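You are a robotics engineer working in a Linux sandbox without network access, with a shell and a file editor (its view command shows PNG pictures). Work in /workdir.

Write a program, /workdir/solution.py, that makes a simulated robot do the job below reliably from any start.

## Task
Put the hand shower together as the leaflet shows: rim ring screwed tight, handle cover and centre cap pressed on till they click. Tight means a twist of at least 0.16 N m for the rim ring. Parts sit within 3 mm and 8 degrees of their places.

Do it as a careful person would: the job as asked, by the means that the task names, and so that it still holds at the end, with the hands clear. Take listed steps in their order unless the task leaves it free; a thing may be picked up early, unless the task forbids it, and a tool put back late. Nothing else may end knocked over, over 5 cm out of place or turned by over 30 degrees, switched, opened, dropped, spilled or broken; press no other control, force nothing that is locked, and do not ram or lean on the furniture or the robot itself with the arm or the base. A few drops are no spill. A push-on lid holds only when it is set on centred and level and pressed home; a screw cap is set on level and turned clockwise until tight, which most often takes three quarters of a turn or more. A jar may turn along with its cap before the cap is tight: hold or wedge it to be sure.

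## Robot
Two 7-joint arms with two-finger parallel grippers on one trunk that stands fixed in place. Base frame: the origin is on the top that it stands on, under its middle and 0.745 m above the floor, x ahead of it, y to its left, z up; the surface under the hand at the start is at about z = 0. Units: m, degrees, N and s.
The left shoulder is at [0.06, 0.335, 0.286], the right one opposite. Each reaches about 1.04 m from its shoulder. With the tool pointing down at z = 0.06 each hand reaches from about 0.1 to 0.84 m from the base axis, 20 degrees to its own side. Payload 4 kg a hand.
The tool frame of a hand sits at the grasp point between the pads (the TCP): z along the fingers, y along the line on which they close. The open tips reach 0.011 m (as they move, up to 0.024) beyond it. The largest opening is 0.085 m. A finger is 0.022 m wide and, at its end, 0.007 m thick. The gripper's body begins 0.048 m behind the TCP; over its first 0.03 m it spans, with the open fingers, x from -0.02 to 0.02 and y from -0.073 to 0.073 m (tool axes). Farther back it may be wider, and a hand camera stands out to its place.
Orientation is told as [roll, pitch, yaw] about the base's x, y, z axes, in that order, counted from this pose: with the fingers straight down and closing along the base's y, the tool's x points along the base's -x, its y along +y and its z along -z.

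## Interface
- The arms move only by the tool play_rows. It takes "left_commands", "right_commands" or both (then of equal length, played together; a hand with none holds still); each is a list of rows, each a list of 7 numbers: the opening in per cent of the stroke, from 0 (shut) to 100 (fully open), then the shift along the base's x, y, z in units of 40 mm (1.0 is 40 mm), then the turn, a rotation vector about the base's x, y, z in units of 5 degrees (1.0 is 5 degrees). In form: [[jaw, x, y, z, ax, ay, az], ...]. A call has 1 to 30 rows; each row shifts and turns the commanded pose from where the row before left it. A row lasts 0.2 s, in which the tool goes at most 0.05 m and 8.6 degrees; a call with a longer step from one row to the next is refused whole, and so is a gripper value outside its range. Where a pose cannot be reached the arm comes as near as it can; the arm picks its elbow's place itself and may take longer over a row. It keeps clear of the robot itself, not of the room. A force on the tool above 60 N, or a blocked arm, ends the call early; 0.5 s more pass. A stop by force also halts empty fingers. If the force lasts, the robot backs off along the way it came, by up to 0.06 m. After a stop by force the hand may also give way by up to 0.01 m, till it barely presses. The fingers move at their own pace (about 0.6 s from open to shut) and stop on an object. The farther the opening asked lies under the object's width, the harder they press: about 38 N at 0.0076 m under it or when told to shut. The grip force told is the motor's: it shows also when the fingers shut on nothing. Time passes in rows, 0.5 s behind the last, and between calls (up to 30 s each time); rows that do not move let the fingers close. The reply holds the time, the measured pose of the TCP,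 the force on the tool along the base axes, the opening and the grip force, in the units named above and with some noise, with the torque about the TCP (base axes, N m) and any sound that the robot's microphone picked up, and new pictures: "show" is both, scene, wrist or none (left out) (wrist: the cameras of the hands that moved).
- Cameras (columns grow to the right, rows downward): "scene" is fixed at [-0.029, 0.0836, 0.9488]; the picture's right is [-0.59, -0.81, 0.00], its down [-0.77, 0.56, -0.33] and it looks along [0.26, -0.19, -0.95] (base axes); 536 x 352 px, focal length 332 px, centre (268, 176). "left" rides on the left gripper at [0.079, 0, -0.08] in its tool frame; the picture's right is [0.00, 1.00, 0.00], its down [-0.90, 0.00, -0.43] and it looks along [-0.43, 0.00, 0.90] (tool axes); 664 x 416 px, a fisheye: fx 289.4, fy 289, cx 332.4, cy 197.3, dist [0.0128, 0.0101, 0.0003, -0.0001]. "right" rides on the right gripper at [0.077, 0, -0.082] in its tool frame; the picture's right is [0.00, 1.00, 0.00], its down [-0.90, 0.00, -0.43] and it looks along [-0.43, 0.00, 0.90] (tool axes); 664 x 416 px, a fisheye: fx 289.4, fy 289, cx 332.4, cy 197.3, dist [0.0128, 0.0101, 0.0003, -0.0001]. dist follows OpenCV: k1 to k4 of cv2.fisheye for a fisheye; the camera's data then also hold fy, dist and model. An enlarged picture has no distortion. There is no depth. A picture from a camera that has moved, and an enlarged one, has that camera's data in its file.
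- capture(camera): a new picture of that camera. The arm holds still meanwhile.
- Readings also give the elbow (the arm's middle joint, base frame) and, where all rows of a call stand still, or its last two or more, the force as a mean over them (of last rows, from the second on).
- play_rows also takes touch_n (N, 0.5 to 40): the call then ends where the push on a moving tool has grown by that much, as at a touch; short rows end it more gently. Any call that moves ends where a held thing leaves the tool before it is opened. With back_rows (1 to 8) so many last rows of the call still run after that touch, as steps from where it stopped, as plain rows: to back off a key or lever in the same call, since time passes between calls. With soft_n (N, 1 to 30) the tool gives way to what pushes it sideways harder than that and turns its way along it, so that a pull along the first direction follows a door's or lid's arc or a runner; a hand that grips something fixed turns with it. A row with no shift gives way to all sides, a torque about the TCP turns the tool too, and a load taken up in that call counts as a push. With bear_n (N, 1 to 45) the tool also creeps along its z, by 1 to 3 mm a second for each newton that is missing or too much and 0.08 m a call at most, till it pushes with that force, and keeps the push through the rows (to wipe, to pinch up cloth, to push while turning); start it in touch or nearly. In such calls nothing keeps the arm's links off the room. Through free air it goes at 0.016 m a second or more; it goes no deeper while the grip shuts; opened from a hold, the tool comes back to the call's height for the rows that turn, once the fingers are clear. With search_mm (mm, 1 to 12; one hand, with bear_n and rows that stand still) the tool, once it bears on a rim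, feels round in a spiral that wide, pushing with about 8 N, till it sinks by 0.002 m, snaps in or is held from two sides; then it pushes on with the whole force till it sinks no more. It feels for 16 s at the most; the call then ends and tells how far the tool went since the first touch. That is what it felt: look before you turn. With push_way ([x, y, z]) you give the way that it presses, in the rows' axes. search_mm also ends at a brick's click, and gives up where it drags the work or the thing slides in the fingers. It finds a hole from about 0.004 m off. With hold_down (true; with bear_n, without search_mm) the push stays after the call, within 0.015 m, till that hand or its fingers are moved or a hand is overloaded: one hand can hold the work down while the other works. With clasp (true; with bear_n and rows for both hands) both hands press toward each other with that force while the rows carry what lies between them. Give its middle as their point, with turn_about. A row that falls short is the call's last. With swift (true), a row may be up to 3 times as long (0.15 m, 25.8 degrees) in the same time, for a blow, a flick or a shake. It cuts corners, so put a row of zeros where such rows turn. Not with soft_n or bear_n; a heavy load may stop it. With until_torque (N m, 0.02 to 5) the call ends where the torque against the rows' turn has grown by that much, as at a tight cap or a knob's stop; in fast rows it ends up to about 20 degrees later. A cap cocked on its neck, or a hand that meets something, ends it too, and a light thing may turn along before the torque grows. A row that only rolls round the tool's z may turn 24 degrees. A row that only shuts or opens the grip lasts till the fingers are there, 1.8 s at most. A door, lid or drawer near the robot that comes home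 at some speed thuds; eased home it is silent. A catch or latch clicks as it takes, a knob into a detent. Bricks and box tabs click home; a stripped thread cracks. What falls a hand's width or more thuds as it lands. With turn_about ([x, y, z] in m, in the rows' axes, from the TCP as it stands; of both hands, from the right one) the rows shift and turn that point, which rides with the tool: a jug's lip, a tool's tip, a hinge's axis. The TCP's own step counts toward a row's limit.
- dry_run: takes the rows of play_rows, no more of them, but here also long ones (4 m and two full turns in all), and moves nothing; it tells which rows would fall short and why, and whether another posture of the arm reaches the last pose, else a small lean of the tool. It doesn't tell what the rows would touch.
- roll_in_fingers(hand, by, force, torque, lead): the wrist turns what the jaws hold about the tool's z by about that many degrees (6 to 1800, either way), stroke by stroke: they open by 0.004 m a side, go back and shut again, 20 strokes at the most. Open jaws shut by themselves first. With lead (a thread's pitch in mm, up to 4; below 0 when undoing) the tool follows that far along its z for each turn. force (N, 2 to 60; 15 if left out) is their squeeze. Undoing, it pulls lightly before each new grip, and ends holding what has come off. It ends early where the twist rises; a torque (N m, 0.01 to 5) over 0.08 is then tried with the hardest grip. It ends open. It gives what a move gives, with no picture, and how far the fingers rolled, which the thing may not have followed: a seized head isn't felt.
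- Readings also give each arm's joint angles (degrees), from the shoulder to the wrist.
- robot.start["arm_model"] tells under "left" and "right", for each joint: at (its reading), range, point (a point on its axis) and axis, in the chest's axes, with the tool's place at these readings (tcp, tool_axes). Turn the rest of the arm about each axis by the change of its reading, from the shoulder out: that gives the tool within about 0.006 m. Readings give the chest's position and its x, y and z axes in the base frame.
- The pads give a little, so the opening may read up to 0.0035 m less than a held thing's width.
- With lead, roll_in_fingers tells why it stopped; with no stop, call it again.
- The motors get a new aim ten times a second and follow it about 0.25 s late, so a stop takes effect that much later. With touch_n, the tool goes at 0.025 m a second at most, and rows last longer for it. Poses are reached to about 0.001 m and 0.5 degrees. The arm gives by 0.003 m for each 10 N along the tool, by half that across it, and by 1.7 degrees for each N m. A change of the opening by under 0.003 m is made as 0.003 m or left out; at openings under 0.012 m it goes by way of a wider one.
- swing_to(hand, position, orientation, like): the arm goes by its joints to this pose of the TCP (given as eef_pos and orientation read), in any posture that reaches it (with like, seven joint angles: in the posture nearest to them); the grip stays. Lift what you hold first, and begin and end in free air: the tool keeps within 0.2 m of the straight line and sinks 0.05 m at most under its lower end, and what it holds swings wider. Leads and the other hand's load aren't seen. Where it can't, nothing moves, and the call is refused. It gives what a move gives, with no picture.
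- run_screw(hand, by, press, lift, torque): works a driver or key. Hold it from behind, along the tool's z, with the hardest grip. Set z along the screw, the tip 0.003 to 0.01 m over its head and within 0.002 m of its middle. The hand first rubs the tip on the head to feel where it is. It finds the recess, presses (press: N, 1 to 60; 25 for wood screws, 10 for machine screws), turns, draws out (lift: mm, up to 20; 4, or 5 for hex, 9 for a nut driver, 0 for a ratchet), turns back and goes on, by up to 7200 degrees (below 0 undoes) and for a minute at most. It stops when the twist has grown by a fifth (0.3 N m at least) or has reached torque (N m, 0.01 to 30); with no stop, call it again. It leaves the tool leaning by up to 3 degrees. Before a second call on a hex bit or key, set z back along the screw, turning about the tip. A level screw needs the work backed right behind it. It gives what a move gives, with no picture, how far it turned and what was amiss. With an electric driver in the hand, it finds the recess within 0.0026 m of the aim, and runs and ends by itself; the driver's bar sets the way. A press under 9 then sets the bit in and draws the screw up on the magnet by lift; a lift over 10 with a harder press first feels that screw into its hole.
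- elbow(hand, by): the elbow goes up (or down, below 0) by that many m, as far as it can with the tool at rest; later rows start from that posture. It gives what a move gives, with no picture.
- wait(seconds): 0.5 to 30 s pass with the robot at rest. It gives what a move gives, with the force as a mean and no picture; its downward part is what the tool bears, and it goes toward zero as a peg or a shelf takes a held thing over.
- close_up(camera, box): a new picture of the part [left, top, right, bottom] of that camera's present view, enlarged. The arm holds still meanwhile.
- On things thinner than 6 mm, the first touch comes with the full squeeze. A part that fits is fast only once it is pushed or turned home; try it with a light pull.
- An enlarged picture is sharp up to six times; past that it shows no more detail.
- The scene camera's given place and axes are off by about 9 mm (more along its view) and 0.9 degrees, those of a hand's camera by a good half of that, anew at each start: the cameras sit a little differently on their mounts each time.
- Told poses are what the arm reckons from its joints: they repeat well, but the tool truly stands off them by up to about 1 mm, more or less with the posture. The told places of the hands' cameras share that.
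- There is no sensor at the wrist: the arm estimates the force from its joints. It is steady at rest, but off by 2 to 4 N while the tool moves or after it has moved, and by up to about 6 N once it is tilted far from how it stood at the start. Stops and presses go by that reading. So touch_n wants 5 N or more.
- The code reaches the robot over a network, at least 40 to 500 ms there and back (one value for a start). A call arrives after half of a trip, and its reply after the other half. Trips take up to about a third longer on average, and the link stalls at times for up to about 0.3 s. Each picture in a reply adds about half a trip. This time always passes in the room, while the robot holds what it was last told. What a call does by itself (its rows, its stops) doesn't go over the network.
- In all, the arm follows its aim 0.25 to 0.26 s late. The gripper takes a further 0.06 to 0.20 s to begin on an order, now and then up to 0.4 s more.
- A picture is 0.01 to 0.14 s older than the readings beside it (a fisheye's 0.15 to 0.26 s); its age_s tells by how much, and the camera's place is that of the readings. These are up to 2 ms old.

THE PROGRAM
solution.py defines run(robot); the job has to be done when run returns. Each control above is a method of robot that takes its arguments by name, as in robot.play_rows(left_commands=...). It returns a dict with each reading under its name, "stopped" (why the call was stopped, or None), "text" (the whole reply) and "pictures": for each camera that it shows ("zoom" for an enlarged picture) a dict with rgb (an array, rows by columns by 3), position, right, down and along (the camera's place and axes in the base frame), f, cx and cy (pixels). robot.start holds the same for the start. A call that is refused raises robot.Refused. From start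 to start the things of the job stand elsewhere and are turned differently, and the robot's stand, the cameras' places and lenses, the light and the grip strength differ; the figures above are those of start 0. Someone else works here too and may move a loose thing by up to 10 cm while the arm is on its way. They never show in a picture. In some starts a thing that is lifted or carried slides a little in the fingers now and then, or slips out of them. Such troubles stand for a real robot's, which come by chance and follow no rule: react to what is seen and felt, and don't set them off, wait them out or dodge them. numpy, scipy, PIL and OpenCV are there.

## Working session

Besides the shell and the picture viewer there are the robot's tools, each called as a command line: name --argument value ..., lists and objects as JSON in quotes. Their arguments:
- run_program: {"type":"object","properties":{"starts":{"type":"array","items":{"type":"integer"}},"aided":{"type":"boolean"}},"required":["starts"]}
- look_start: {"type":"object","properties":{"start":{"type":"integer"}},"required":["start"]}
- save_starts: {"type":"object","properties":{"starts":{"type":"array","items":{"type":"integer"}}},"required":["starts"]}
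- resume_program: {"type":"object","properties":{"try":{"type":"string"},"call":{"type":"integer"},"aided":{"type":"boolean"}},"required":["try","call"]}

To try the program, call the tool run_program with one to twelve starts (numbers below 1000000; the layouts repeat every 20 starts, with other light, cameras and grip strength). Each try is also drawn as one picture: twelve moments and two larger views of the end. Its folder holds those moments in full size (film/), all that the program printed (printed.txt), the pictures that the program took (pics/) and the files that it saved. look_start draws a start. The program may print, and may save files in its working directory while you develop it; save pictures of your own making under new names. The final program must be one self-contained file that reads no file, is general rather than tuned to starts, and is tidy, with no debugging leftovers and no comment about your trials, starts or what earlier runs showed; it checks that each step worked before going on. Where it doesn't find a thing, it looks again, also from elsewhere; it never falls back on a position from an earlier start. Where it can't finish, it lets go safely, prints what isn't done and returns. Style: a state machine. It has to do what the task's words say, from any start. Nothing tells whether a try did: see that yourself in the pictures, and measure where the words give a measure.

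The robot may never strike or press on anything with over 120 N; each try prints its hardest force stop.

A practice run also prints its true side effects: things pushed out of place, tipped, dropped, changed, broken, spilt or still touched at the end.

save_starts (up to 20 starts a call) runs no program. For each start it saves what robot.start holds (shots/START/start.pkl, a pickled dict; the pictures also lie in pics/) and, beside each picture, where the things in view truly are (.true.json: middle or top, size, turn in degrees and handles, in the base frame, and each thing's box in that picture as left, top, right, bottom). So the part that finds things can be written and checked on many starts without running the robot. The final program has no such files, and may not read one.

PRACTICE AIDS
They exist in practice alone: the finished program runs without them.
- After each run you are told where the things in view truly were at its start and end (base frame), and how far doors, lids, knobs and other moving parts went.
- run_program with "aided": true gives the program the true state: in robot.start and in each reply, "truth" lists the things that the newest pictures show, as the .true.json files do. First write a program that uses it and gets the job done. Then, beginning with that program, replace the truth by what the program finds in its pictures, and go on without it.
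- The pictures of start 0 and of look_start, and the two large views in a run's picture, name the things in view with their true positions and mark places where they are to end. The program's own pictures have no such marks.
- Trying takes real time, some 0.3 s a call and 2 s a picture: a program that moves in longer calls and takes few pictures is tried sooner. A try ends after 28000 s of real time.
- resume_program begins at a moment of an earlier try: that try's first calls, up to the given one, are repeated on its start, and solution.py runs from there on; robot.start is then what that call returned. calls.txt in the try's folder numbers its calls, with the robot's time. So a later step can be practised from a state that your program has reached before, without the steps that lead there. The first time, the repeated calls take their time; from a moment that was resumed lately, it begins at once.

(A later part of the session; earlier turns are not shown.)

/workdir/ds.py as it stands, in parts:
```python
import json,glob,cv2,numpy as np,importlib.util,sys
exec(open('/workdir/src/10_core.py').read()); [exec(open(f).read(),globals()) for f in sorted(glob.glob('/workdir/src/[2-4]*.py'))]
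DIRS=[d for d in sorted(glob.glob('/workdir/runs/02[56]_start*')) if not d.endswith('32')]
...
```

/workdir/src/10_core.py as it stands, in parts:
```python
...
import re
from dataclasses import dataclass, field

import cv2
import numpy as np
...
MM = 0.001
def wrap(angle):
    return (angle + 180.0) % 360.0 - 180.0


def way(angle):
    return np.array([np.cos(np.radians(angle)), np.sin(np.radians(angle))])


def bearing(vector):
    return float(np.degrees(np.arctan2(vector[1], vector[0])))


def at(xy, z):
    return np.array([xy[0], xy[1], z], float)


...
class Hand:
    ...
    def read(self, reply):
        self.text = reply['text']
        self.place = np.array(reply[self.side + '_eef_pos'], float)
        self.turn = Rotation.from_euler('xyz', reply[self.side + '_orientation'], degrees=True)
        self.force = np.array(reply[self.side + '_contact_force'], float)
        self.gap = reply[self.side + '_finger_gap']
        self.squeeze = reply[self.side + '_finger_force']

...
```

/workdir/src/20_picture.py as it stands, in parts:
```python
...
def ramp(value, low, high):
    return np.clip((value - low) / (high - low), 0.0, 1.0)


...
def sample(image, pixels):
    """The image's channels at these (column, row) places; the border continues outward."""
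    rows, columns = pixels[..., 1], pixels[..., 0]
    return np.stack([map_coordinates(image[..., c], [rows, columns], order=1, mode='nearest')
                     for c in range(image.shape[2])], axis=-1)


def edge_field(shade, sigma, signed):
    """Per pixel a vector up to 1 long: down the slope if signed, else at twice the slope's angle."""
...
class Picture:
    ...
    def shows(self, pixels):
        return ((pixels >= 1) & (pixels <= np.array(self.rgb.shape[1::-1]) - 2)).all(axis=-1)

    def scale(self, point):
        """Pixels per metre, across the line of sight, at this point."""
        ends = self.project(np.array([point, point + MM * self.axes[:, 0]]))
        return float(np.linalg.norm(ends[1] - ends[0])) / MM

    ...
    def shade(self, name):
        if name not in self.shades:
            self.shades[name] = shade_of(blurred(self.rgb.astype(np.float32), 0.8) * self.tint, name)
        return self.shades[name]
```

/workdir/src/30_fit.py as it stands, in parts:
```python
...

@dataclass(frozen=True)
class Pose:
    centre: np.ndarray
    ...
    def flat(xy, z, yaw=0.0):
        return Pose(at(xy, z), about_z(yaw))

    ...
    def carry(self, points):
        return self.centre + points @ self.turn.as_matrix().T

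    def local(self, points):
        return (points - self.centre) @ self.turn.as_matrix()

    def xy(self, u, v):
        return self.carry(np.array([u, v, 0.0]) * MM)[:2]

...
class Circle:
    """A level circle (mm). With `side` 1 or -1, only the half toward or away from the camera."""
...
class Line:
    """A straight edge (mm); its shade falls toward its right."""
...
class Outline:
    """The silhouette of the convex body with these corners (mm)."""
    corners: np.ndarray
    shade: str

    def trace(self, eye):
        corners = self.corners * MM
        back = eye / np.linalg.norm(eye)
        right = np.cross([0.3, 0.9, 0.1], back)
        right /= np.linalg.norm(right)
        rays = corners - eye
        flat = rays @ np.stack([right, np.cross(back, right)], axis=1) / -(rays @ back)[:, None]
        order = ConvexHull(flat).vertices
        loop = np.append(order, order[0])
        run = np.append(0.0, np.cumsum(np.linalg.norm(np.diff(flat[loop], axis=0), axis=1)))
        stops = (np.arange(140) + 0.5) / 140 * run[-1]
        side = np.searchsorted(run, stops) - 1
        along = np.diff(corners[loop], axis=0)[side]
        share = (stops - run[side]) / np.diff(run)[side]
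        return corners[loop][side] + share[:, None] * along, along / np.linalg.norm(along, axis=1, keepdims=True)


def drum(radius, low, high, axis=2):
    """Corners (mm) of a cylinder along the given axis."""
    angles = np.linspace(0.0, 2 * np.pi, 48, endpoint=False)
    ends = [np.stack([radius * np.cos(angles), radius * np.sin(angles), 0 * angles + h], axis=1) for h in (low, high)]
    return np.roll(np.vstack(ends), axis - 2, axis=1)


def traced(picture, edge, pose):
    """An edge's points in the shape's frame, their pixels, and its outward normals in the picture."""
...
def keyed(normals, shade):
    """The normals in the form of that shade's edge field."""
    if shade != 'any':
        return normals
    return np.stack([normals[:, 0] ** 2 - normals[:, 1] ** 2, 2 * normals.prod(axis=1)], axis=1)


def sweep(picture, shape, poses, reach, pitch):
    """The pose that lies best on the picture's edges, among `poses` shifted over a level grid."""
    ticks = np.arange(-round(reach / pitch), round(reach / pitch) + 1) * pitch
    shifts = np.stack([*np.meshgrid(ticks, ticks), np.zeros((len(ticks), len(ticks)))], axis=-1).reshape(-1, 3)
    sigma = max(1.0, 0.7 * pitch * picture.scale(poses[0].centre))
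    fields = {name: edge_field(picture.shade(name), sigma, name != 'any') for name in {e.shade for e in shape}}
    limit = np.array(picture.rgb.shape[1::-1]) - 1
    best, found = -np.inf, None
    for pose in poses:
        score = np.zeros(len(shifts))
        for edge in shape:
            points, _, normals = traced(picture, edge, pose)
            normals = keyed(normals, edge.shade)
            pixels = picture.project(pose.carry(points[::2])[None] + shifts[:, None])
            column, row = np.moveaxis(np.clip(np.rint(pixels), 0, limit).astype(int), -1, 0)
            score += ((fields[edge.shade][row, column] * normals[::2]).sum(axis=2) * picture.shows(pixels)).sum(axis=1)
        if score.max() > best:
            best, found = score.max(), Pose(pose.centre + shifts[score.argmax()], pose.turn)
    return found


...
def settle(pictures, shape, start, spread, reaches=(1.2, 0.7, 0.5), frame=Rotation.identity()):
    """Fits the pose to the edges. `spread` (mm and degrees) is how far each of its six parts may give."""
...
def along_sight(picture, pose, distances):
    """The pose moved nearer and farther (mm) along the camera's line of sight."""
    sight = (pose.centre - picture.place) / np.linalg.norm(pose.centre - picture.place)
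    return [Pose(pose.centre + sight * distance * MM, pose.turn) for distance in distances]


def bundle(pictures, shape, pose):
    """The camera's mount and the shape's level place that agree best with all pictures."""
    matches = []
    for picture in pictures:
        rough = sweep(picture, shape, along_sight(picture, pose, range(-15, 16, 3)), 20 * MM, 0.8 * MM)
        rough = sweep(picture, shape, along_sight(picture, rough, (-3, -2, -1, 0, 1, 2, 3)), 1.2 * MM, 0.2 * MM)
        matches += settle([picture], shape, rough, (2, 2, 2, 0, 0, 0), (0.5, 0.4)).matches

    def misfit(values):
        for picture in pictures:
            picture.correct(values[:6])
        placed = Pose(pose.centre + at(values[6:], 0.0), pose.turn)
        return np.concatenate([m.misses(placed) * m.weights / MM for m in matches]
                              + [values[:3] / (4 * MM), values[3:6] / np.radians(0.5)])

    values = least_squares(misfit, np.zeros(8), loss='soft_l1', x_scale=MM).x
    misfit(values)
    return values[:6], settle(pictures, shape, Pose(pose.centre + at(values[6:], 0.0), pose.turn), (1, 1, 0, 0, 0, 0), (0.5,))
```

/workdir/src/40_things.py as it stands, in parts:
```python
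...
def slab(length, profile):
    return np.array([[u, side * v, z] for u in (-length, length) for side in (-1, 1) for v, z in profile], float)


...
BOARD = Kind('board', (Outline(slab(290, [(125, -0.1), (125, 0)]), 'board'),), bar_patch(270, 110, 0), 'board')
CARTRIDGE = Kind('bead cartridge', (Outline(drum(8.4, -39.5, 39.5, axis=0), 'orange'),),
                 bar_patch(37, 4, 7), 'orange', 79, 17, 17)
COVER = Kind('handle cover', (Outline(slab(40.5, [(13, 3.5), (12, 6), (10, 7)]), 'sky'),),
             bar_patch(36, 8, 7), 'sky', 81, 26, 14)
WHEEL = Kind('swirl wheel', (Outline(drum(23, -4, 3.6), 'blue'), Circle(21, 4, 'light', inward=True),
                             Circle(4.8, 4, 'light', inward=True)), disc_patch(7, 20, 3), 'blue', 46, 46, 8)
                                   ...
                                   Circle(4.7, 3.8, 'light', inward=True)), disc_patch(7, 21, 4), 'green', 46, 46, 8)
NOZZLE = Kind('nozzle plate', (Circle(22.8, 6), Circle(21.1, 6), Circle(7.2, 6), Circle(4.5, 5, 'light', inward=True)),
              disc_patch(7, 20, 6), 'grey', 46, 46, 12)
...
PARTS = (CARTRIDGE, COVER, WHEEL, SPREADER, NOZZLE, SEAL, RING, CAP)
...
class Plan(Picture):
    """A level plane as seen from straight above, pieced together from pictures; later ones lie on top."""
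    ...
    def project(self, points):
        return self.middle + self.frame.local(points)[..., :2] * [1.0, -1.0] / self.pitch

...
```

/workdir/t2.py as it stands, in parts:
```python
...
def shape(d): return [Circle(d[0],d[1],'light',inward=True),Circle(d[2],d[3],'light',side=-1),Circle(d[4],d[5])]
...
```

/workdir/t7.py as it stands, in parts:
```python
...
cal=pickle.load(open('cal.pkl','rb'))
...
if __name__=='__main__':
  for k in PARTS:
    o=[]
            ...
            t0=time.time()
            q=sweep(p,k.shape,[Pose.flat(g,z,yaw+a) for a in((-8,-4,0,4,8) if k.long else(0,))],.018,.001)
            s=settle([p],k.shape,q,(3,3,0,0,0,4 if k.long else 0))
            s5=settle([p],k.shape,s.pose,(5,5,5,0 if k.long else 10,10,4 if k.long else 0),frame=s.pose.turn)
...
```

View /workdir/v/a.png

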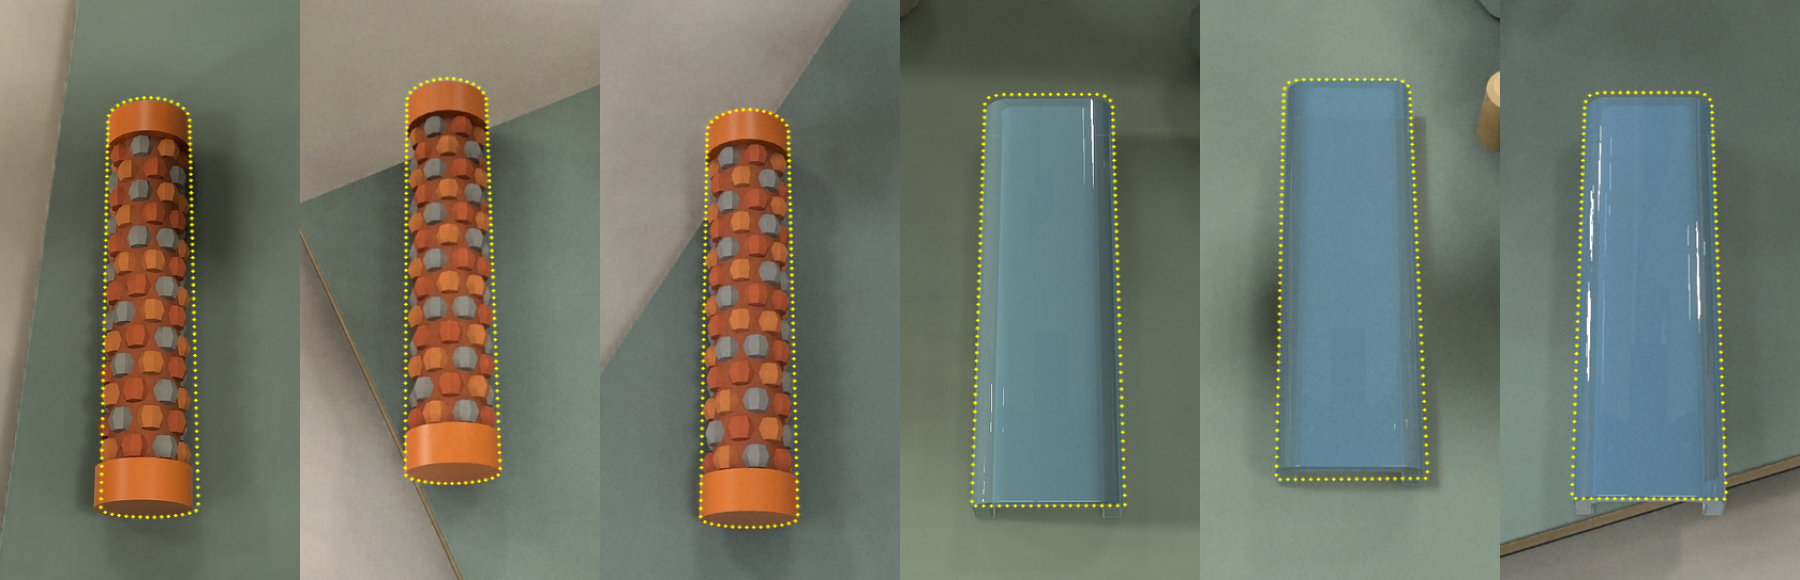

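```bash
cd /workdir && python3 - <<'E'
s=open('/workdir/src/30_fit.py').read()
a=s.index("def sweep("); b=s.index("@dataclass\nclass Match")
s=s[:a]+'''def sweep(pictures, shape, poses, reach, pitch):
    """The pose that lies best on the pictures' edges, among `poses` shifted over a level grid (mm)."""
    ticks = np.arange(-round(reach / pitch), round(reach / pitch) + 1) * pitch * MM
    shifts = np.stack([*np.meshgrid(ticks, ticks), np.zeros((len(ticks), len(ticks)))], axis=-1).reshape(-1, 3)
    score = np.zeros((len(poses), len(shifts)))
    for picture in pictures:
        sigma = max(1.0, 0.7 * pitch * MM * picture.scale(poses[0].centre))
        fields = {name: edge_field(picture.shade(name), sigma, name != 'any') for name in {e.shade for e in shape}}
        limit = np.array(picture.rgb.shape[1::-1]) - 1
        for (index, pose), edge in product(enumerate(poses), shape):
            points, _, normals = traced(picture, edge, pose)
            pixels = picture.project(pose.carry(points[::2])[None] + shifts[:, None])
            column, row = np.moveaxis(np.clip(np.rint(pixels), 0, limit).astype(int), -1, 0)
            agreement = (fields[edge.shade][row, column] * keyed(normals[::2], edge.shade)).sum(axis=2)
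            score[index] += (agreement * picture.shows(pixels)).sum(axis=1)
    index, shift = np.unravel_index(score.argmax(), score.shape)
    return Pose(poses[index].centre + shifts[shift], poses[index].turn)


'''+s[b:]
s=s.replace("sweep(picture, shape, along_sight(picture, pose, range(-15, 16, 3)), 20 * MM, 0.8 * MM)","sweep([picture], shape, along_sight(picture, pose, range(-15, 16, 3)), 20, 0.8)")
s=s.replace("sweep(picture, shape, along_sight(picture, rough, (-3, -2, -1, 0, 1, 2, 3)), 1.2 * MM, 0.2 * MM)","sweep([picture], shape, along_sight(picture, rough, range(-3, 4)), 1.2, 0.2)")
s=s.replace('''    """The silhouette of the convex body with these corners (mm)."""
    corners: np.ndarray
    shade: str
''','''    """The silhouette of the convex body with these corners (mm)."""
    corners: np.ndarray
    shade: str
    count: int = 140
''').replace("(np.arange(140) + 0.5) / 140","(np.arange(self.count) + 0.5) / self.count")
open('/workdir/src/30_fit.py','w').write(s)
s=open('/workdir/src/10_core.py').read()
s=s.replace("from dataclasses import dataclass, field\n","from dataclasses import dataclass, field\nfrom itertools import product\n")
open('/workdir/src/10_core.py','w').write(s)
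s=open('/workdir/src/40_things.py').read()
s=s.replace("(Outline(drum(8.4, -39.5, 39.5, axis=0), 'orange'),),","(Outline(drum(8.45, 32, 39.3, axis=0), 'orange', 60), Outline(drum(8.45, -39.3, -32, axis=0), 'orange', 60),\n                  Outline(drum(7.5, -39.3, 39.3, axis=0), 'orange', 40)),")
s=s.replace("slab(40.5, [(13, 3.5), (12, 6), (10, 7)])","slab(40, [(12.7, 3.5), (11.7, 6), (9.7, 7)])")
s=s.replace("Circle(22.8, 6), Circle(21.1, 6), Circle(7.2, 6)","Circle(22.95, 6), Circle(21.25, 6), Circle(7.25, 6)")
s+='''

def turned(pose, angles, axis=(0.0, 0.0, 1.0)):
    return [Pose(pose.centre, Rotation.from_rotvec(np.multiply(axis, a), degrees=True) * pose.turn) for a in angles]


def fit_flat(picture, kind, guess, reach=18):
    """Fits a thing that lies level at the guessed height."""
    rough = sweep([picture], kind.shape, turned(guess, range(-12, 13, 3) if kind.long else [0]), reach, 1.0)
    rough = sweep([picture], kind.shape, turned(rough, range(-2, 3) if kind.long else [0]), 3, 0.3)
    return settle([picture], kind.shape, rough, (2, 2, 0, 0, 0, 3 if kind.long else 0), (0.8, 0.5))


def fit_tilted(pictures, kind, guess):
    """Fits a thing at any height and slope, from pictures taken from different places."""
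    if kind.long:
        slopes = turned(guess, range(-30, 31, 10), guess.turn.apply([0.0, 1.0, 0.0]))
    else:
        slopes = [guess] + [pose for a in range(0, 360, 30) for pose in turned(guess, (15, 30, 45), at(way(a), 0.0))]
    poses = [pose for slope in slopes for pose in along_sight(pictures[0], slope, range(-42, 19, 6))]
    rough = sweep(pictures, kind.shape, poses, 10, 2.0)
    spread = (5, 5, 5, 0, 15, 8) if kind.long else (5, 5, 5, 15, 15, 0)
    return settle(pictures, kind.shape, rough, spread, (3, 2, 1.2, 0.8, 0.5), rough.turn)
'''
open('/workdir/src/40_things.py','w').write(s)
s=open('/workdir/t7.py').read()
s=s.replace("q=sweep(p,k.shape,[Pose.flat(g,z,yaw+a) for a in((-8,-4,0,4,8) if k.long else(0,))],.018,.001)\n            s=settle([p],k.shape,q,(3,3,0,0,0,4 if k.long else 0))","s=fit_flat(p,k,Pose.flat(g,z,yaw))\n            if t['tilt']>12:\n                o2=[x for x in P if x.tag=='survey' and x.shows(x.project(s.pose.centre))][0]; t1=time.time(); w=fit_tilted([p,o2],k,s.pose); print('tilt',t['tilt'],np.round((w.pose.centre-np.r_[true,t['centre'][2]])*1000,1),round(w.pose.tilt),round(wrap(bearing(w.pose.up)-B.yaw)),round(w.support,2),round(time.time()-t1,1))")
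s=s.replace("for k in PARTS:","for k in (CARTRIDGE,COVER,WHEEL,NOZZLE):")
open('/workdir/t7.py','w').write(s)
E
python3 t7.py; cat > t8.py <<'E'
from t7 import *
from scipy.ndimage import maximum_filter
sh=[Line((-38,s*v,0),(38,s*v,0)) for s in(-1,1) for v in(9.5,12.5)]
vs=np.arange(7,16,.1); zs=np.arange(-9,9,.25); A=np.zeros((len(zs),len(vs),2)); n=0
for d,P,T,B in data:
    for p in P:
        if p.tag!='handle': continue
        g=Pose.flat(B.xy(62,-20)+cal[d,p.side][6:],.022,B.yaw)
        F=edge_field(p.shade('any'),1.,False); L=edge_field(p.shade('light'),1.,True)
        for s in(-1,1):
            pts=np.stack(np.broadcast_arrays(np.linspace(-36,36,40)[None,None],s*vs[None,:,None],zs[:,None,None]),-1)*MM
            px=p.project(g.carry(pts)); st=p.project(g.carry(pts+[-s*1e-5,0,0]))-px
            nn=np.stack([-st[...,1],st[...,0]],-1); nn/=np.linalg.norm(nn,axis=-1,keepdims=True)
            n2=np.stack([nn[...,0]**2-nn[...,1]**2,2*nn[...,0]*nn[...,1]],-1)
            A[...,0]+=(sample(F,px)*n2).sum(-1).mean(-1); A[...,1]+=(sample(L,px)*nn).sum(-1).mean(-1); n+=1
A/=n
print('any',' '.join(f'{v:.1f}:{a:.2f}/{l:+.1f}' for v,a,l in zip(vs[::2],A[36,::2,0],A[36,::2,1])))
E
python3 t8.py
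```

```text
bead cartridge 0.15s
  [ 0.1 -2.7]-0.2d s0.66 l0.78 (z-1.2 t1 s0.72) | [-0.6 -0. ]-0.2d s0.66 l0.78 (z-0.9 t1 s0.71) | [0.5 0.2]-0.1d s0.64 l0.80 (z-1.1 t1 s0.66)
  [-0.  -0.1]-0.7d s0.64 l0.77 (z-1.3 t1 s0.65) | [-1. -0.]1.1d s0.64 l0.76 (z-0.4 t1 s0.66) | [-0.3 -0. ]-0.6d s0.70 l0.79 (z-0.4 t1 s0.71)
  [1.8 0.1]0.3d s0.55 l0.80 (z0.3 t1 s0.68) | [1.1 0.2]-1.1d s0.65 l0.81 (z-0.0 t1 s0.68) | [0.4 0.2]0.1d s0.59 l0.72 (z0.3 t0 s0.58)
handle cover 0.14s
  [ 2.1 -0.1]0.4d s0.99 l1.00 (z1.8 t2 s0.99) | [0.3 0.2]0.6d s1.00 l1.00 (z0.3 t0 s1.00) | [-0.1  0.4]0.4d s0.96 l0.99 (z-0.6 t0 s0.99)
  [-1.   0.5]-1.1d s0.94 l1.00 (z-0.5 t0 s0.97) | [-0.9  0.5]0.4d s0.91 l1.00 (z1.8 t1 s0.98) | [-0.4  0.2]-0.7d s0.99 l1.00 (z-0.0 t0 s0.99)
  [-0.4 -0.5]0.2d s0.89 l1.00 (z2.4 t2 s0.96) | [-0.1  0.1]0.3d s0.87 l1.00 (z-0.1 t1 s0.96) | [-0.7  0.3]0.3d s0.98 l1.00 (z-0.0 t0 s0.97)
tilt 33 [-0.7 -1.  -1.8] 32 -91 0.5 1.7
tilt 25 [-0.5 -0.4 -1.3] 24 177 0.58 1.7
tilt 21 [-1.2 -1.  -1.2] 20 92 0.74 1.6
tilt 28 [3.4 4.2 9.3] 26 135 0.3 1.7
tilt 34 [-0.4 -1.3 -1.3] 33 179 0.71 1.6
tilt 33 [ 0.7 -0.7  0.5] 31 93 0.62 1.6
swirl wheel 0.08s
  [-0.6 -0.2] s0.23 l0.93 T33 (z-3.0 t14 s0.27) | [ 0.  -0.1] s0.77 l1.00 (z-0.2 t1 s0.78) | [-0.5  0.9] s0.40 l0.93 T25 (z-2.2 t2 s0.42)
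  [-0.   1.1] s0.49 l0.74 T21 (z-5.5 t14 s0.67) | [ 0.3 -0.1] s0.45 l1.00 T28 (z-1.7 t13 s0.71) | [-0.9 -0.1] s0.31 l0.95 T34 (z-1.3 t7 s0.37)
  [ 0.5 -0.9] s0.42 l1.00 T33 (z-2.3 t16 s0.64) | [ 0.2 -0.7] s0.72 l0.91 (z-0.2 t2 s0.79) | [-0.1 -0.3] s0.69 l0.96 (z-0.7 t2 s0.75)
nozzle plate 0.15s
  [-0.1 -0.5] s0.99 l1.00 (z0.3 t0 s0.99) | [0.6 0.2] s0.98 l1.00 (z-0.1 t0 s1.00) | [-0.3 -0.8] s0.91 l1.00 (z0.4 t1 s0.91)
  [-0.1 -0.3] s0.92 l1.00 (z-0.0 t1 s0.92) | [ 0.9 -0.1] s0.95 l1.00 (z0.9 t1 s0.93) | [-0.8  0.2] s0.98 l1.00 (z1.2 t0 s0.96)
  [1.  0.4] s1.00 l1.00 (z0.4 t0 s1.00) | [0.2 0.3] s0.93 l1.00 (z-0.2 t1 s0.96) | [-0.3 -0.3] s0.97 l1.00 (z1.2 t0 s0.99)
any 7.0:0.27/+0.2 7.2:0.31/+0.2 7.4:0.35/+0.2 7.6:0.37/+0.3 7.8:0.39/+0.3 8.0:0.39/+0.2 8.2:0.39/+0.2 8.4:0.41/+0.2 8.6:0.46/+0.2 8.8:0.51/+0.1 9.0:0.57/-0.0 9.2:0.65/-0.2 9.4:0.74/-0.4 9.6:0.78/-0.5 9.8:0.80/-0.5 10.0:0.79/-0.4 10.2:0.75/-0.2 10.4:0.70/+0.0 10.6:0.64/+0.2 10.8:0.56/+0.2 11.0:0.47/+0.2 11.2:0.40/+0.1 11.4:0.39/+0.0 11.6:0.45/-0.1 11.8:0.53/-0.2 12.0:0.61/-0.2 12.2:0.67/-0.1 12.4:0.74/+0.1 12.6:0.81/+0.3 12.8:0.85/+0.5 13.0:0.85/+0.7 13.2:0.82/+0.7 13.4:0.74/+0.6 13.6:0.61/+0.4 13.8:0.46/+0.2 14.0:0.35/+0.0 14.2:0.31/-0.1 14.4:0.32/-0.2 14.6:0.34/-0.3 14.8:0.37/-0.3 15.0:0.39/-0.4 15.2:0.40/-0.4 15.4:0.40/-0.4 15.6:0.38/-0.3 15.8:0.35/-0.3
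```

```bash
cd /workdir
diff <(cat lib0.py) runs/024_start1/solution.py | grep '^>' | cut -c3- | head -70; sed -n 1,200p lib0.py | grep -n "def " ; grep -n "def fine" -A14 lib0.py; cat runs/024_start1/printed.txt | cut -c1-220 | head -50
```

```text
def run(robot):
    x,A=resume(robot); n='rim seal'; A.jaw=0; rng=np.random.default_rng(1); S=np.array([.2546,-.0565])
    def tr(tag,ref):
        T=truth(robot.capture(camera='left')); x.T.update(T); t=x.T[n]; r=A.last
        print('  ',tag,np.round((np.array(t['centre'])-[*ref[:2],0])*1000,1),'tilt',t['tilt'],'gap',r['left_finger_gap'],r['left_finger_force'],'z',r['left_eef_pos'][2],r['left_contact_force'][2], '' if n in T else 'UNSEEN'); return np.array(t['centre'])
    A.go([*x.cup,.11],step=.01); A.go([*S,.11]); A.go([*S,.05],step=.02); A.go([*S,.0375],step=.003,touch_n=6); tr('down',S)
    A.go([*S,.0135+tip(.068)],jaw=pct(.068),hold=2); P=tr('open',S); A.go([*S,.07],step=.02); x.look(P,.045)
    for k,(ya,dz,er,jw) in enumerate(((135,0,0,0),(100,.0005,.001,0),(160,-.001,-.001,0),(135,0,0,-1),(135,0,0,0))):
        ey=np.array([-np.sin(np.radians(ya)),np.cos(np.radians(ya))]); G=P[:2]+ey*(.0271+er); g=.016; print('trial',k)
        if jw<0: G=P[:2]; g=.028
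        A.go([*G,.06],yaw(ya),jaw=pct(g),step=.02,hold=2); A.go([*G,.043],step=.01)
        A.go([*G,.033],step=.001,touch_n=5); z=A.p[2]; print('   board',z-tip(g))
        A.go([*G,z+dz],jaw=pct(.041) if jw<0 else 0,hold=3); tr('shut',P)
        A.go([*G,.06],step=.004); Q=tr('lift',P); x.look(Q,.045)
        if Q[2]<.02: P=Q; continue
        A.go([*(G+.03),.1]); A.go([*G,.06]); tr('carried',P)
        if k==4: break
        A.go([*G,z+.002],step=.004); A.go(jaw=pct(g),hold=2); P=tr('set',P); A.go([*G,.06],step=.01)
    off=Q-A.last['left_eef_pos']; C=x.cup-off[:2]
    A.go([*G,.1]); A.go([*C,.1]); x.look([*x.cup,.06],.05); A.go([*C,.08],step=.01); A.go([*C,.066],step=.001,touch_n=5); tr('touch',x.cup); x.look([*x.cup,.045],.045)
    A.go(jaw=pct(.014),hold=2); tr('open',x.cup); A.go([*C,.1],step=.01); tr('up',x.cup);  x.look([*x.cup,.045],.045)
5:    def __init__(s,robot,side):
7:    def sync(s):
9:    def go(s,p=None,R=None,jaw=None,step=0.04,astep=8,hold=0,**kw):
25:def yaw(a): return Rot.from_euler('z',a,degrees=True)
26:def project(pic,P):
34:def zoom_at(robot,side,pic,P,rad):
38:def truth(r): return {t['name']:t for t in r['truth']}
39:def tip(g): return .0108+np.sqrt(.0571**2-(.0376-(.085-g)/2)**2)-.043
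40:def pct(g): return float(np.clip(g/.0853*100,0,100))
41:def short(r,s='right'):
44:def tshow(r,*names):
51:    def __init__(s,robot):
55:    def say(s,r): print(short(r,s.A.side)); return r
56:    def look(s,P,rad=.045,*n):
58:    def pick(s,n,ya,w,ztip,close=0):
64:    def place(s,n,xy,ya,w,ztip,touch=8):
69:    def release(s,n,w):
73:def wrap(a): return (a+180)%360-180
74:def posture(side,p,ya):
80:def swing(A,p,ya):
83:def resume(robot,side='left'):
   down [-0.6  0.5 19. ] tilt 2 gap 0.0272 43.4 z 0.0372 0.3 
   open [ 2.4  2.5 14. ] tilt 0 gap 0.0685 0.0 z 0.0306 0.7 
trial 0
   board 0.01138421271261792
   shut [ 0. -1. 14.] tilt 0 gap 0.0045 40.2 z 0.0363 0.1 
   lift [ 0.  0. 38.] tilt 0 gap 0.0045 39.4 z 0.0606 -0.2 
   carried [ 1. -1. 38.] tilt 0 gap 0.0045 40.3 z 0.0598 0.4 
   set [ 0. -1. 14.] tilt 0 gap 0.016 0.1 z 0.0383 0.1 
trial 1
   board 0.01138421271261792
   shut [ 0. -1. 14.] tilt 0 gap 0.0045 40.2 z 0.0362 0.0 
   lift [ 0. -1. 38.] tilt 0 gap 0.0045 40.3 z 0.0603 -1.5 
   carried [-1. -1. 38.] tilt 0 gap 0.0045 40.2 z 0.0601 0.0 
   set [ 0. -1. 14.] tilt 0 gap 0.016 0.0 z 0.0381 0.3 
trial 2
   board 0.011184212712617915
   shut [ 1.  1. 15.] tilt 1 gap 0.0045 40.6 z 0.036 1.5 
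   lift [ 1.  1. 39.] tilt 1 gap 0.0045 41.2 z 0.0603 -1.3 
   carried [ 1.  1. 38.] tilt 1 gap 0.0045 40.7 z 0.0596 -0.8 
   set [ 1.  1. 14.] tilt 0 gap 0.016 0.0 z 0.0379 0.6 
trial 3
   board 0.011429795104150993
   shut [ 0.  0. 15.] tilt 1 gap 0.0408 0.1 z 0.0356 -0.2 
   lift [ 0.  0. 39.] tilt 1 gap 0.0408 0.1 z 0.0602 -1.0 
   carried [ 0.  0. 39.] tilt 1 gap 0.0408 0.0 z 0.0598 -0.1 
   set [ 1.  0. 14.] tilt 0 gap 0.028 0.1 z 0.0376 0.6 
trial 4
   board 0.01138421271261792
   shut [ 0.  0. 14.] tilt 0 gap 0.0045 40.2 z 0.0361 0.3 
   lift [ 0.  0. 38.] tilt 0 gap 0.0045 40.6 z 0.0605 -1.9 
   carried [ 0.  0. 38.] tilt 0 gap 0.0045 40.4 z 0.0596 -0.6 
   touch [ 0.2  0.2 48. ] tilt 0 gap 0.0045 40.0 z 0.0698 1.2 
   open [ 0.2  0.2 34. ] tilt 0 gap 0.014 0.1 z 0.0697 2.4 
   up [ 0.2  0.2 34. ] tilt 0 gap 0.014 0.0 z 0.1002 -1.1 
```

```bash
cd /workdir && cat > t9.py <<'E'
from t7 import *
# cradle blocks: wood silhouettes in close views
def box(l,w,h): return np.array([[a*l,b*w,z] for a in(-1,1) for b in(-1,1) for z in(12,h)],float)
views=[]
for d,P,T,B in data:
    for p in P[2:]:
        if p.tag in('survey',): continue
        r,g,b=np.moveaxis(p.rgb.astype(np.float32)*p.tint,-1,0); t=r+g+b+12
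        p.shades['wood']=ramp((r-b)/t,.04,.14)[...,None].astype(np.float32)
        for u in(182,248):
            for v in(54,76):
                q=Pose.flat(B.xy(u,v)+cal[d,p.side][6:],0,B.yaw); px=p.project(q.carry(box(5,5,22)*MM))
                if p.shows(px).all() and all(np.linalg.norm(np.array(T[k.name]['centre'][:2])-q.centre[:2])>(.018 if k.long else k.width/2000+.008) for k in PARTS): views.append((p,q,u,v))
print(len(views))
best=[]
for l in(1.5,2,2.5,3):
  for w in(1.5,2,2.5,3):
    for h in(18,20,22,24):
        sh=[Outline(box(l,w,h)-[0,0,16],'wood',40)]; o=[]
        for p,q,u,v in views[::2]:
            s=settle([p],sh,Pose(q.centre+[0,0,.016],q.turn),(2,2,0,0,0,0),(2,1,.5)); o.append((s.support,*(q.local(s.pose.centre)[:2]*1000+[u,v])))
        best.append((np.mean([x[0] for x in o]),l,w,h,o))
best.sort(key=lambda x:-x[0])
for b in best[:4]: print(np.round(b[:4],2))
print(np.round(best[0][4],1).tolist())
E
python3 t9.py
```

```text
27
[ 0.88  3.    1.5  20.  ]
[ 0.81  2.5   1.5  22.  ]
[ 0.77  2.5   1.5  20.  ]
[ 0.73  2.    1.5  22.  ]
[[0.8, 180.9, 56.7], [0.9, 181.2, 74.9], [0.8, 181.4, 54.1], [1.0, 180.3, 54.6], [0.9, 180.7, 55.3], [0.9, 248.6, 54.5], [1.0, 179.6, 53.2], [0.9, 247.6, 75.1], [1.0, 249.1, 53.7], [1.0, 180.7, 77.1], [1.0, 248.8, 76.3], [0.9, 181.1, 75.4], [0.7, 180.4, 75.3], [0.6, 248.6, 75.4]]
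```

```bash
cd /workdir && diff <(cat lib0.py) runs/017_start1/solution.py | grep '^>' | cut -c3- | head -24 | cut -c1-260; head -14 runs/017_start1/printed.txt | cut -c1-200; sed -n 58,72p lib0.py; grep -rh -m1 -o "heard: [^\"]*" runs/*/printed.txt | sort | uniq -c | head; grep -h -B1 -A6 "fingers rolled" runs/*/printed.txt | head -30 | cut -c1-250
```

```text
def run(robot):
    x=X(robot); x.T.update(truth(robot.capture(camera='scene'))); x.A=A=x.L
    n='rim seal'; ya=135
    P=np.array(x.T[n]['centre']); G=P[:2]
    A.go([*G,.055],yaw(ya),jaw=pct(.068),step=.01,hold=3)
    x.say(A.go([*G,.0185+tip(.0587)],step=.004,hold=1))
    x.say(A.go(jaw=0,hold=4))
    x.say(A.go([*G,.065],step=.03,hold=2))
    r=x.say(A.go([*G,.11],step=.02)); r=x.look(P+[0,0,.065],.045,n)
    off=np.array(x.T[n]['centre'])-A.p; print('offset',off)
    C=x.cup-off[:2]
    x.say(A.go([*C,.11],step=.02))
    x.say(A.go([*C,.08],step=.01)); 
    for z in np.arange(.078,.0695,-.002):
        r=x.say(A.go([*C,z],step=.002))
    x.look([*x.cup,.045],.045,n)
    x.say(robot.wait(seconds=1))
    x.say(A.go(jaw=pct(.055),hold=2)); x.look([*x.cup,.045],.045,n)
    x.say(A.go([*C,.055],step=.002,touch_n=5)); x.look([*x.cup,.045],.045,n)
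    x.say(A.go(jaw=pct(.066),hold=2)); x.look([*x.cup,.045],.045,n)
    x.say(A.go([*C,.11],step=.01)); x.look([*x.cup,.04],.045,n)
    n='rim ring'; x.T.update(truth(robot.capture(camera='scene')))
    x.pick(n,135,.059,.0155)
    off=np.array(x.T[n]['centre'])-A.p; print('offset',off); C=x.cup-off[:2]
t=130.6 p=[0.1776, -0.0139, 0.0374] o=[0.1, -0.2, 134.8] F=[0.0, 0.5, 0.6] T=[-0.22, 0.07, 0.21] gap=0.068 ff=0.1 []
t=132.4 p=[0.1776, -0.0139, 0.0375] o=[0.1, -0.2, 134.9] F=[0.9, 0.6, -0.2] T=[-0.03, 0.1, 0.04] gap=0.0587 ff=43.4 []
t=134.2 p=[0.1768, -0.0144, 0.0642] o=[-0.1, 0.0, 134.9] F=[0.8, 0.3, -0.3] T=[0.06, 0.09, 0.08] gap=0.0272 ff=42.7 []
t=135.5 p=[0.1768, -0.0139, 0.1095] o=[0.0, 0.1, 134.9] F=[1.1, 0.3, -0.2] T=[0.15, 0.15, -0.34] gap=0.0272 ff=43.0 []
    rim seal [0.176, -0.014, 0.091] [0.059, 0.059, 0.004] -45.0 2 [0.088, 0.094]
offset [-0.001  0.    -0.019]
t=138.5 p=[0.3311, -0.1314, 0.1095] o=[0.0, 0.0, 134.9] F=[0.6, -0.3, -0.3] T=[-0.07, 0.19, -0.08] gap=0.0272 ff=42.9 []
t=139.8 p=[0.3298, -0.1311, 0.0793] o=[-0.1, 0.0, 134.9] F=[0.6, 0.6, 0.9] T=[-0.24, 0.15, -0.09] gap=0.0272 ff=43.2 []
t=140.8 p=[0.33, -0.1314, 0.0779] o=[-0.1, 0.0, 134.9] F=[0.5, 0.5, 0.3] T=[-0.25, 0.09, -0.06] gap=0.0272 ff=42.7 []
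t=141.8 p=[0.3302, -0.1314, 0.0754] o=[-0.1, 0.0, 134.9] F=[1.2, 1.1, 0.4] T=[0.12, -0.02, 0.01] gap=0.0272 ff=42.9 []
t=142.9 p=[0.33, -0.1313, 0.0731] o=[-0.1, 0.0, 134.9] F=[0.8, 0.4, 0.2] T=[-0.02, 0.12, 0.02] gap=0.0272 ff=43.2 []
t=143.9 p=[0.3303, -0.1315, 0.0714] o=[-0.1, 0.0, 134.9] F=[1.0, 0.9, 0.2] T=[-0.16, 0.32, -0.09] gap=0.0293 ff=44.8 []
t=145.4 p=[0.3318, -0.1315, 0.0732] o=[-0.1, 0.2, 135.0] F=[1.5, 0.5, 1.8] T=[-0.07, 0.1, 0.05] gap=0.0165 ff=3.3 []
    rim seal [0.33, -0.132, 0.046] [0.059, 0.059, 0.004] -44.0 0 [0.044, 0.048]
    def pick(s,n,ya,w,ztip,close=0):
        A=s.A; P=s.T[n]['centre']; print('==',n)
        A.go([P[0],P[1],.10],yaw(ya),jaw=pct(w+.016))
        s.say(A.go([P[0],P[1],ztip+tip(w)],step=.01,hold=1))
        s.say(A.go(jaw=pct(close),hold=3))
        A.go([P[0],P[1],.10],step=.015); s.look(A.p-[0,0,.02],.045,n)
    def place(s,n,xy,ya,w,ztip,touch=8):
        A=s.A
        A.go([*xy,.11],yaw(ya)); s.look([*xy,.07],.055,n)
        A.go([*xy,ztip+tip(w)+.018],step=.01)
        s.say(A.go([*xy,ztip+tip(w)],step=.002,touch_n=touch)); s.look([*xy,.045],.045,n)
    def release(s,n,w):
        A=s.A
        s.say(A.go(jaw=pct(w+.012),hold=3))
        A.go([*A.p[:2],.11],step=.015); s.look([*A.p[:2],.04],.045,n)
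      1 heard: snap', 'stopped in row 15 (left hand): the force on the tool changed by as much as was asked; the commanded pose now l']
      1 heard: snap']
t=230.9 p=[0.3293, -0.13, 0.0603] o=[0.6, 0.0, 9.9] F=[0.9, 0.5, -0.2] T=[0.05, 0.07, -0.11] gap=0.0745 ff=0.1 ['fingers rolled: 712.0', 'strokes: 6', ['clock: 230.9', 'fingers rolled: 712.0', 'strokes: 6', 'stopped: the twist at the wrist rose to th
[('rim ring', 80.0, [0.329, -0.131, 0.043]), ('centre c', 2.0, [0.491, -0.166, 0.018]), ('shower b', -45.0, [0.377, -0.178, 0.033]), ('hand sho', -45.0, [0.368, -0.141, 0.015])]
t=243.0 p=[0.3297, -0.1307, 0.0603] o=[0.5, 0.3, 7.0] F=[1.4, 0.6, 0.7] T=[-0.08, 0.32, -0.01] gap=0.074 ff=0.1 ['fingers rolled: 2.0', 'strokes: 2',  ['clock: 243.0', 'fingers rolled: 2.0', 'strokes: 2', 'stopped: the twist at the wrist rose to the 
[('rim ring', 82.0, [0.329, -0.131, 0.043]), ('centre c', 2.0, [0.491, -0.166, 0.018]), ('shower b', -45.0, [0.377, -0.179, 0.033]), ('hand sho', -45.0, [0.368, -0.141, 0.015])]
t=255.2 p=[0.3307, -0.1305, 0.0604] o=[0.3, 0.3, 0.0] F=[0.2, 1.0, -0.5] T=[-0.27, 0.03, -0.04] gap=0.0747 ff=0.0 ['fingers rolled: 2.0', 'strokes: 2' ['clock: 255.2', 'fingers rolled: 2.0', 'strokes: 2', 'stopped: the twist at the wrist rose to the 
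[('rim ring', 82.0, [0.328, -0.131, 0.043]), ('centre c', 2.0, [0.491, -0.166, 0.018]), ('shower b', -44.0, [0.376, -0.178, 0.033]), ('hand sho', -45.0, [0.368, -0.141, 0.015])]
t=256.6 p=[0.3306, -0.1305, 0.0604] o=[0.3, 0.3, 0.0] F=[0.0, 1.1, -0.6] T=[-0.27, -0.01, -0.04] gap=0.0747 ff=0.1 []
    rim ring [0.328, -0.131, 0.043] [0.059, 0.059, 0.013] 82.0 0 [0.036, 0.049]
    rim seal [0.329, -0.132, 0.034] [0.059, 0.059, 0.004] -45.0 0 [0.032, 0.036]
    centre cap [0.491, -0.166, 0.018] [0.018, 0.018, 0.012] 2.0 0 [0.012, 0.024]
== centre cap
```

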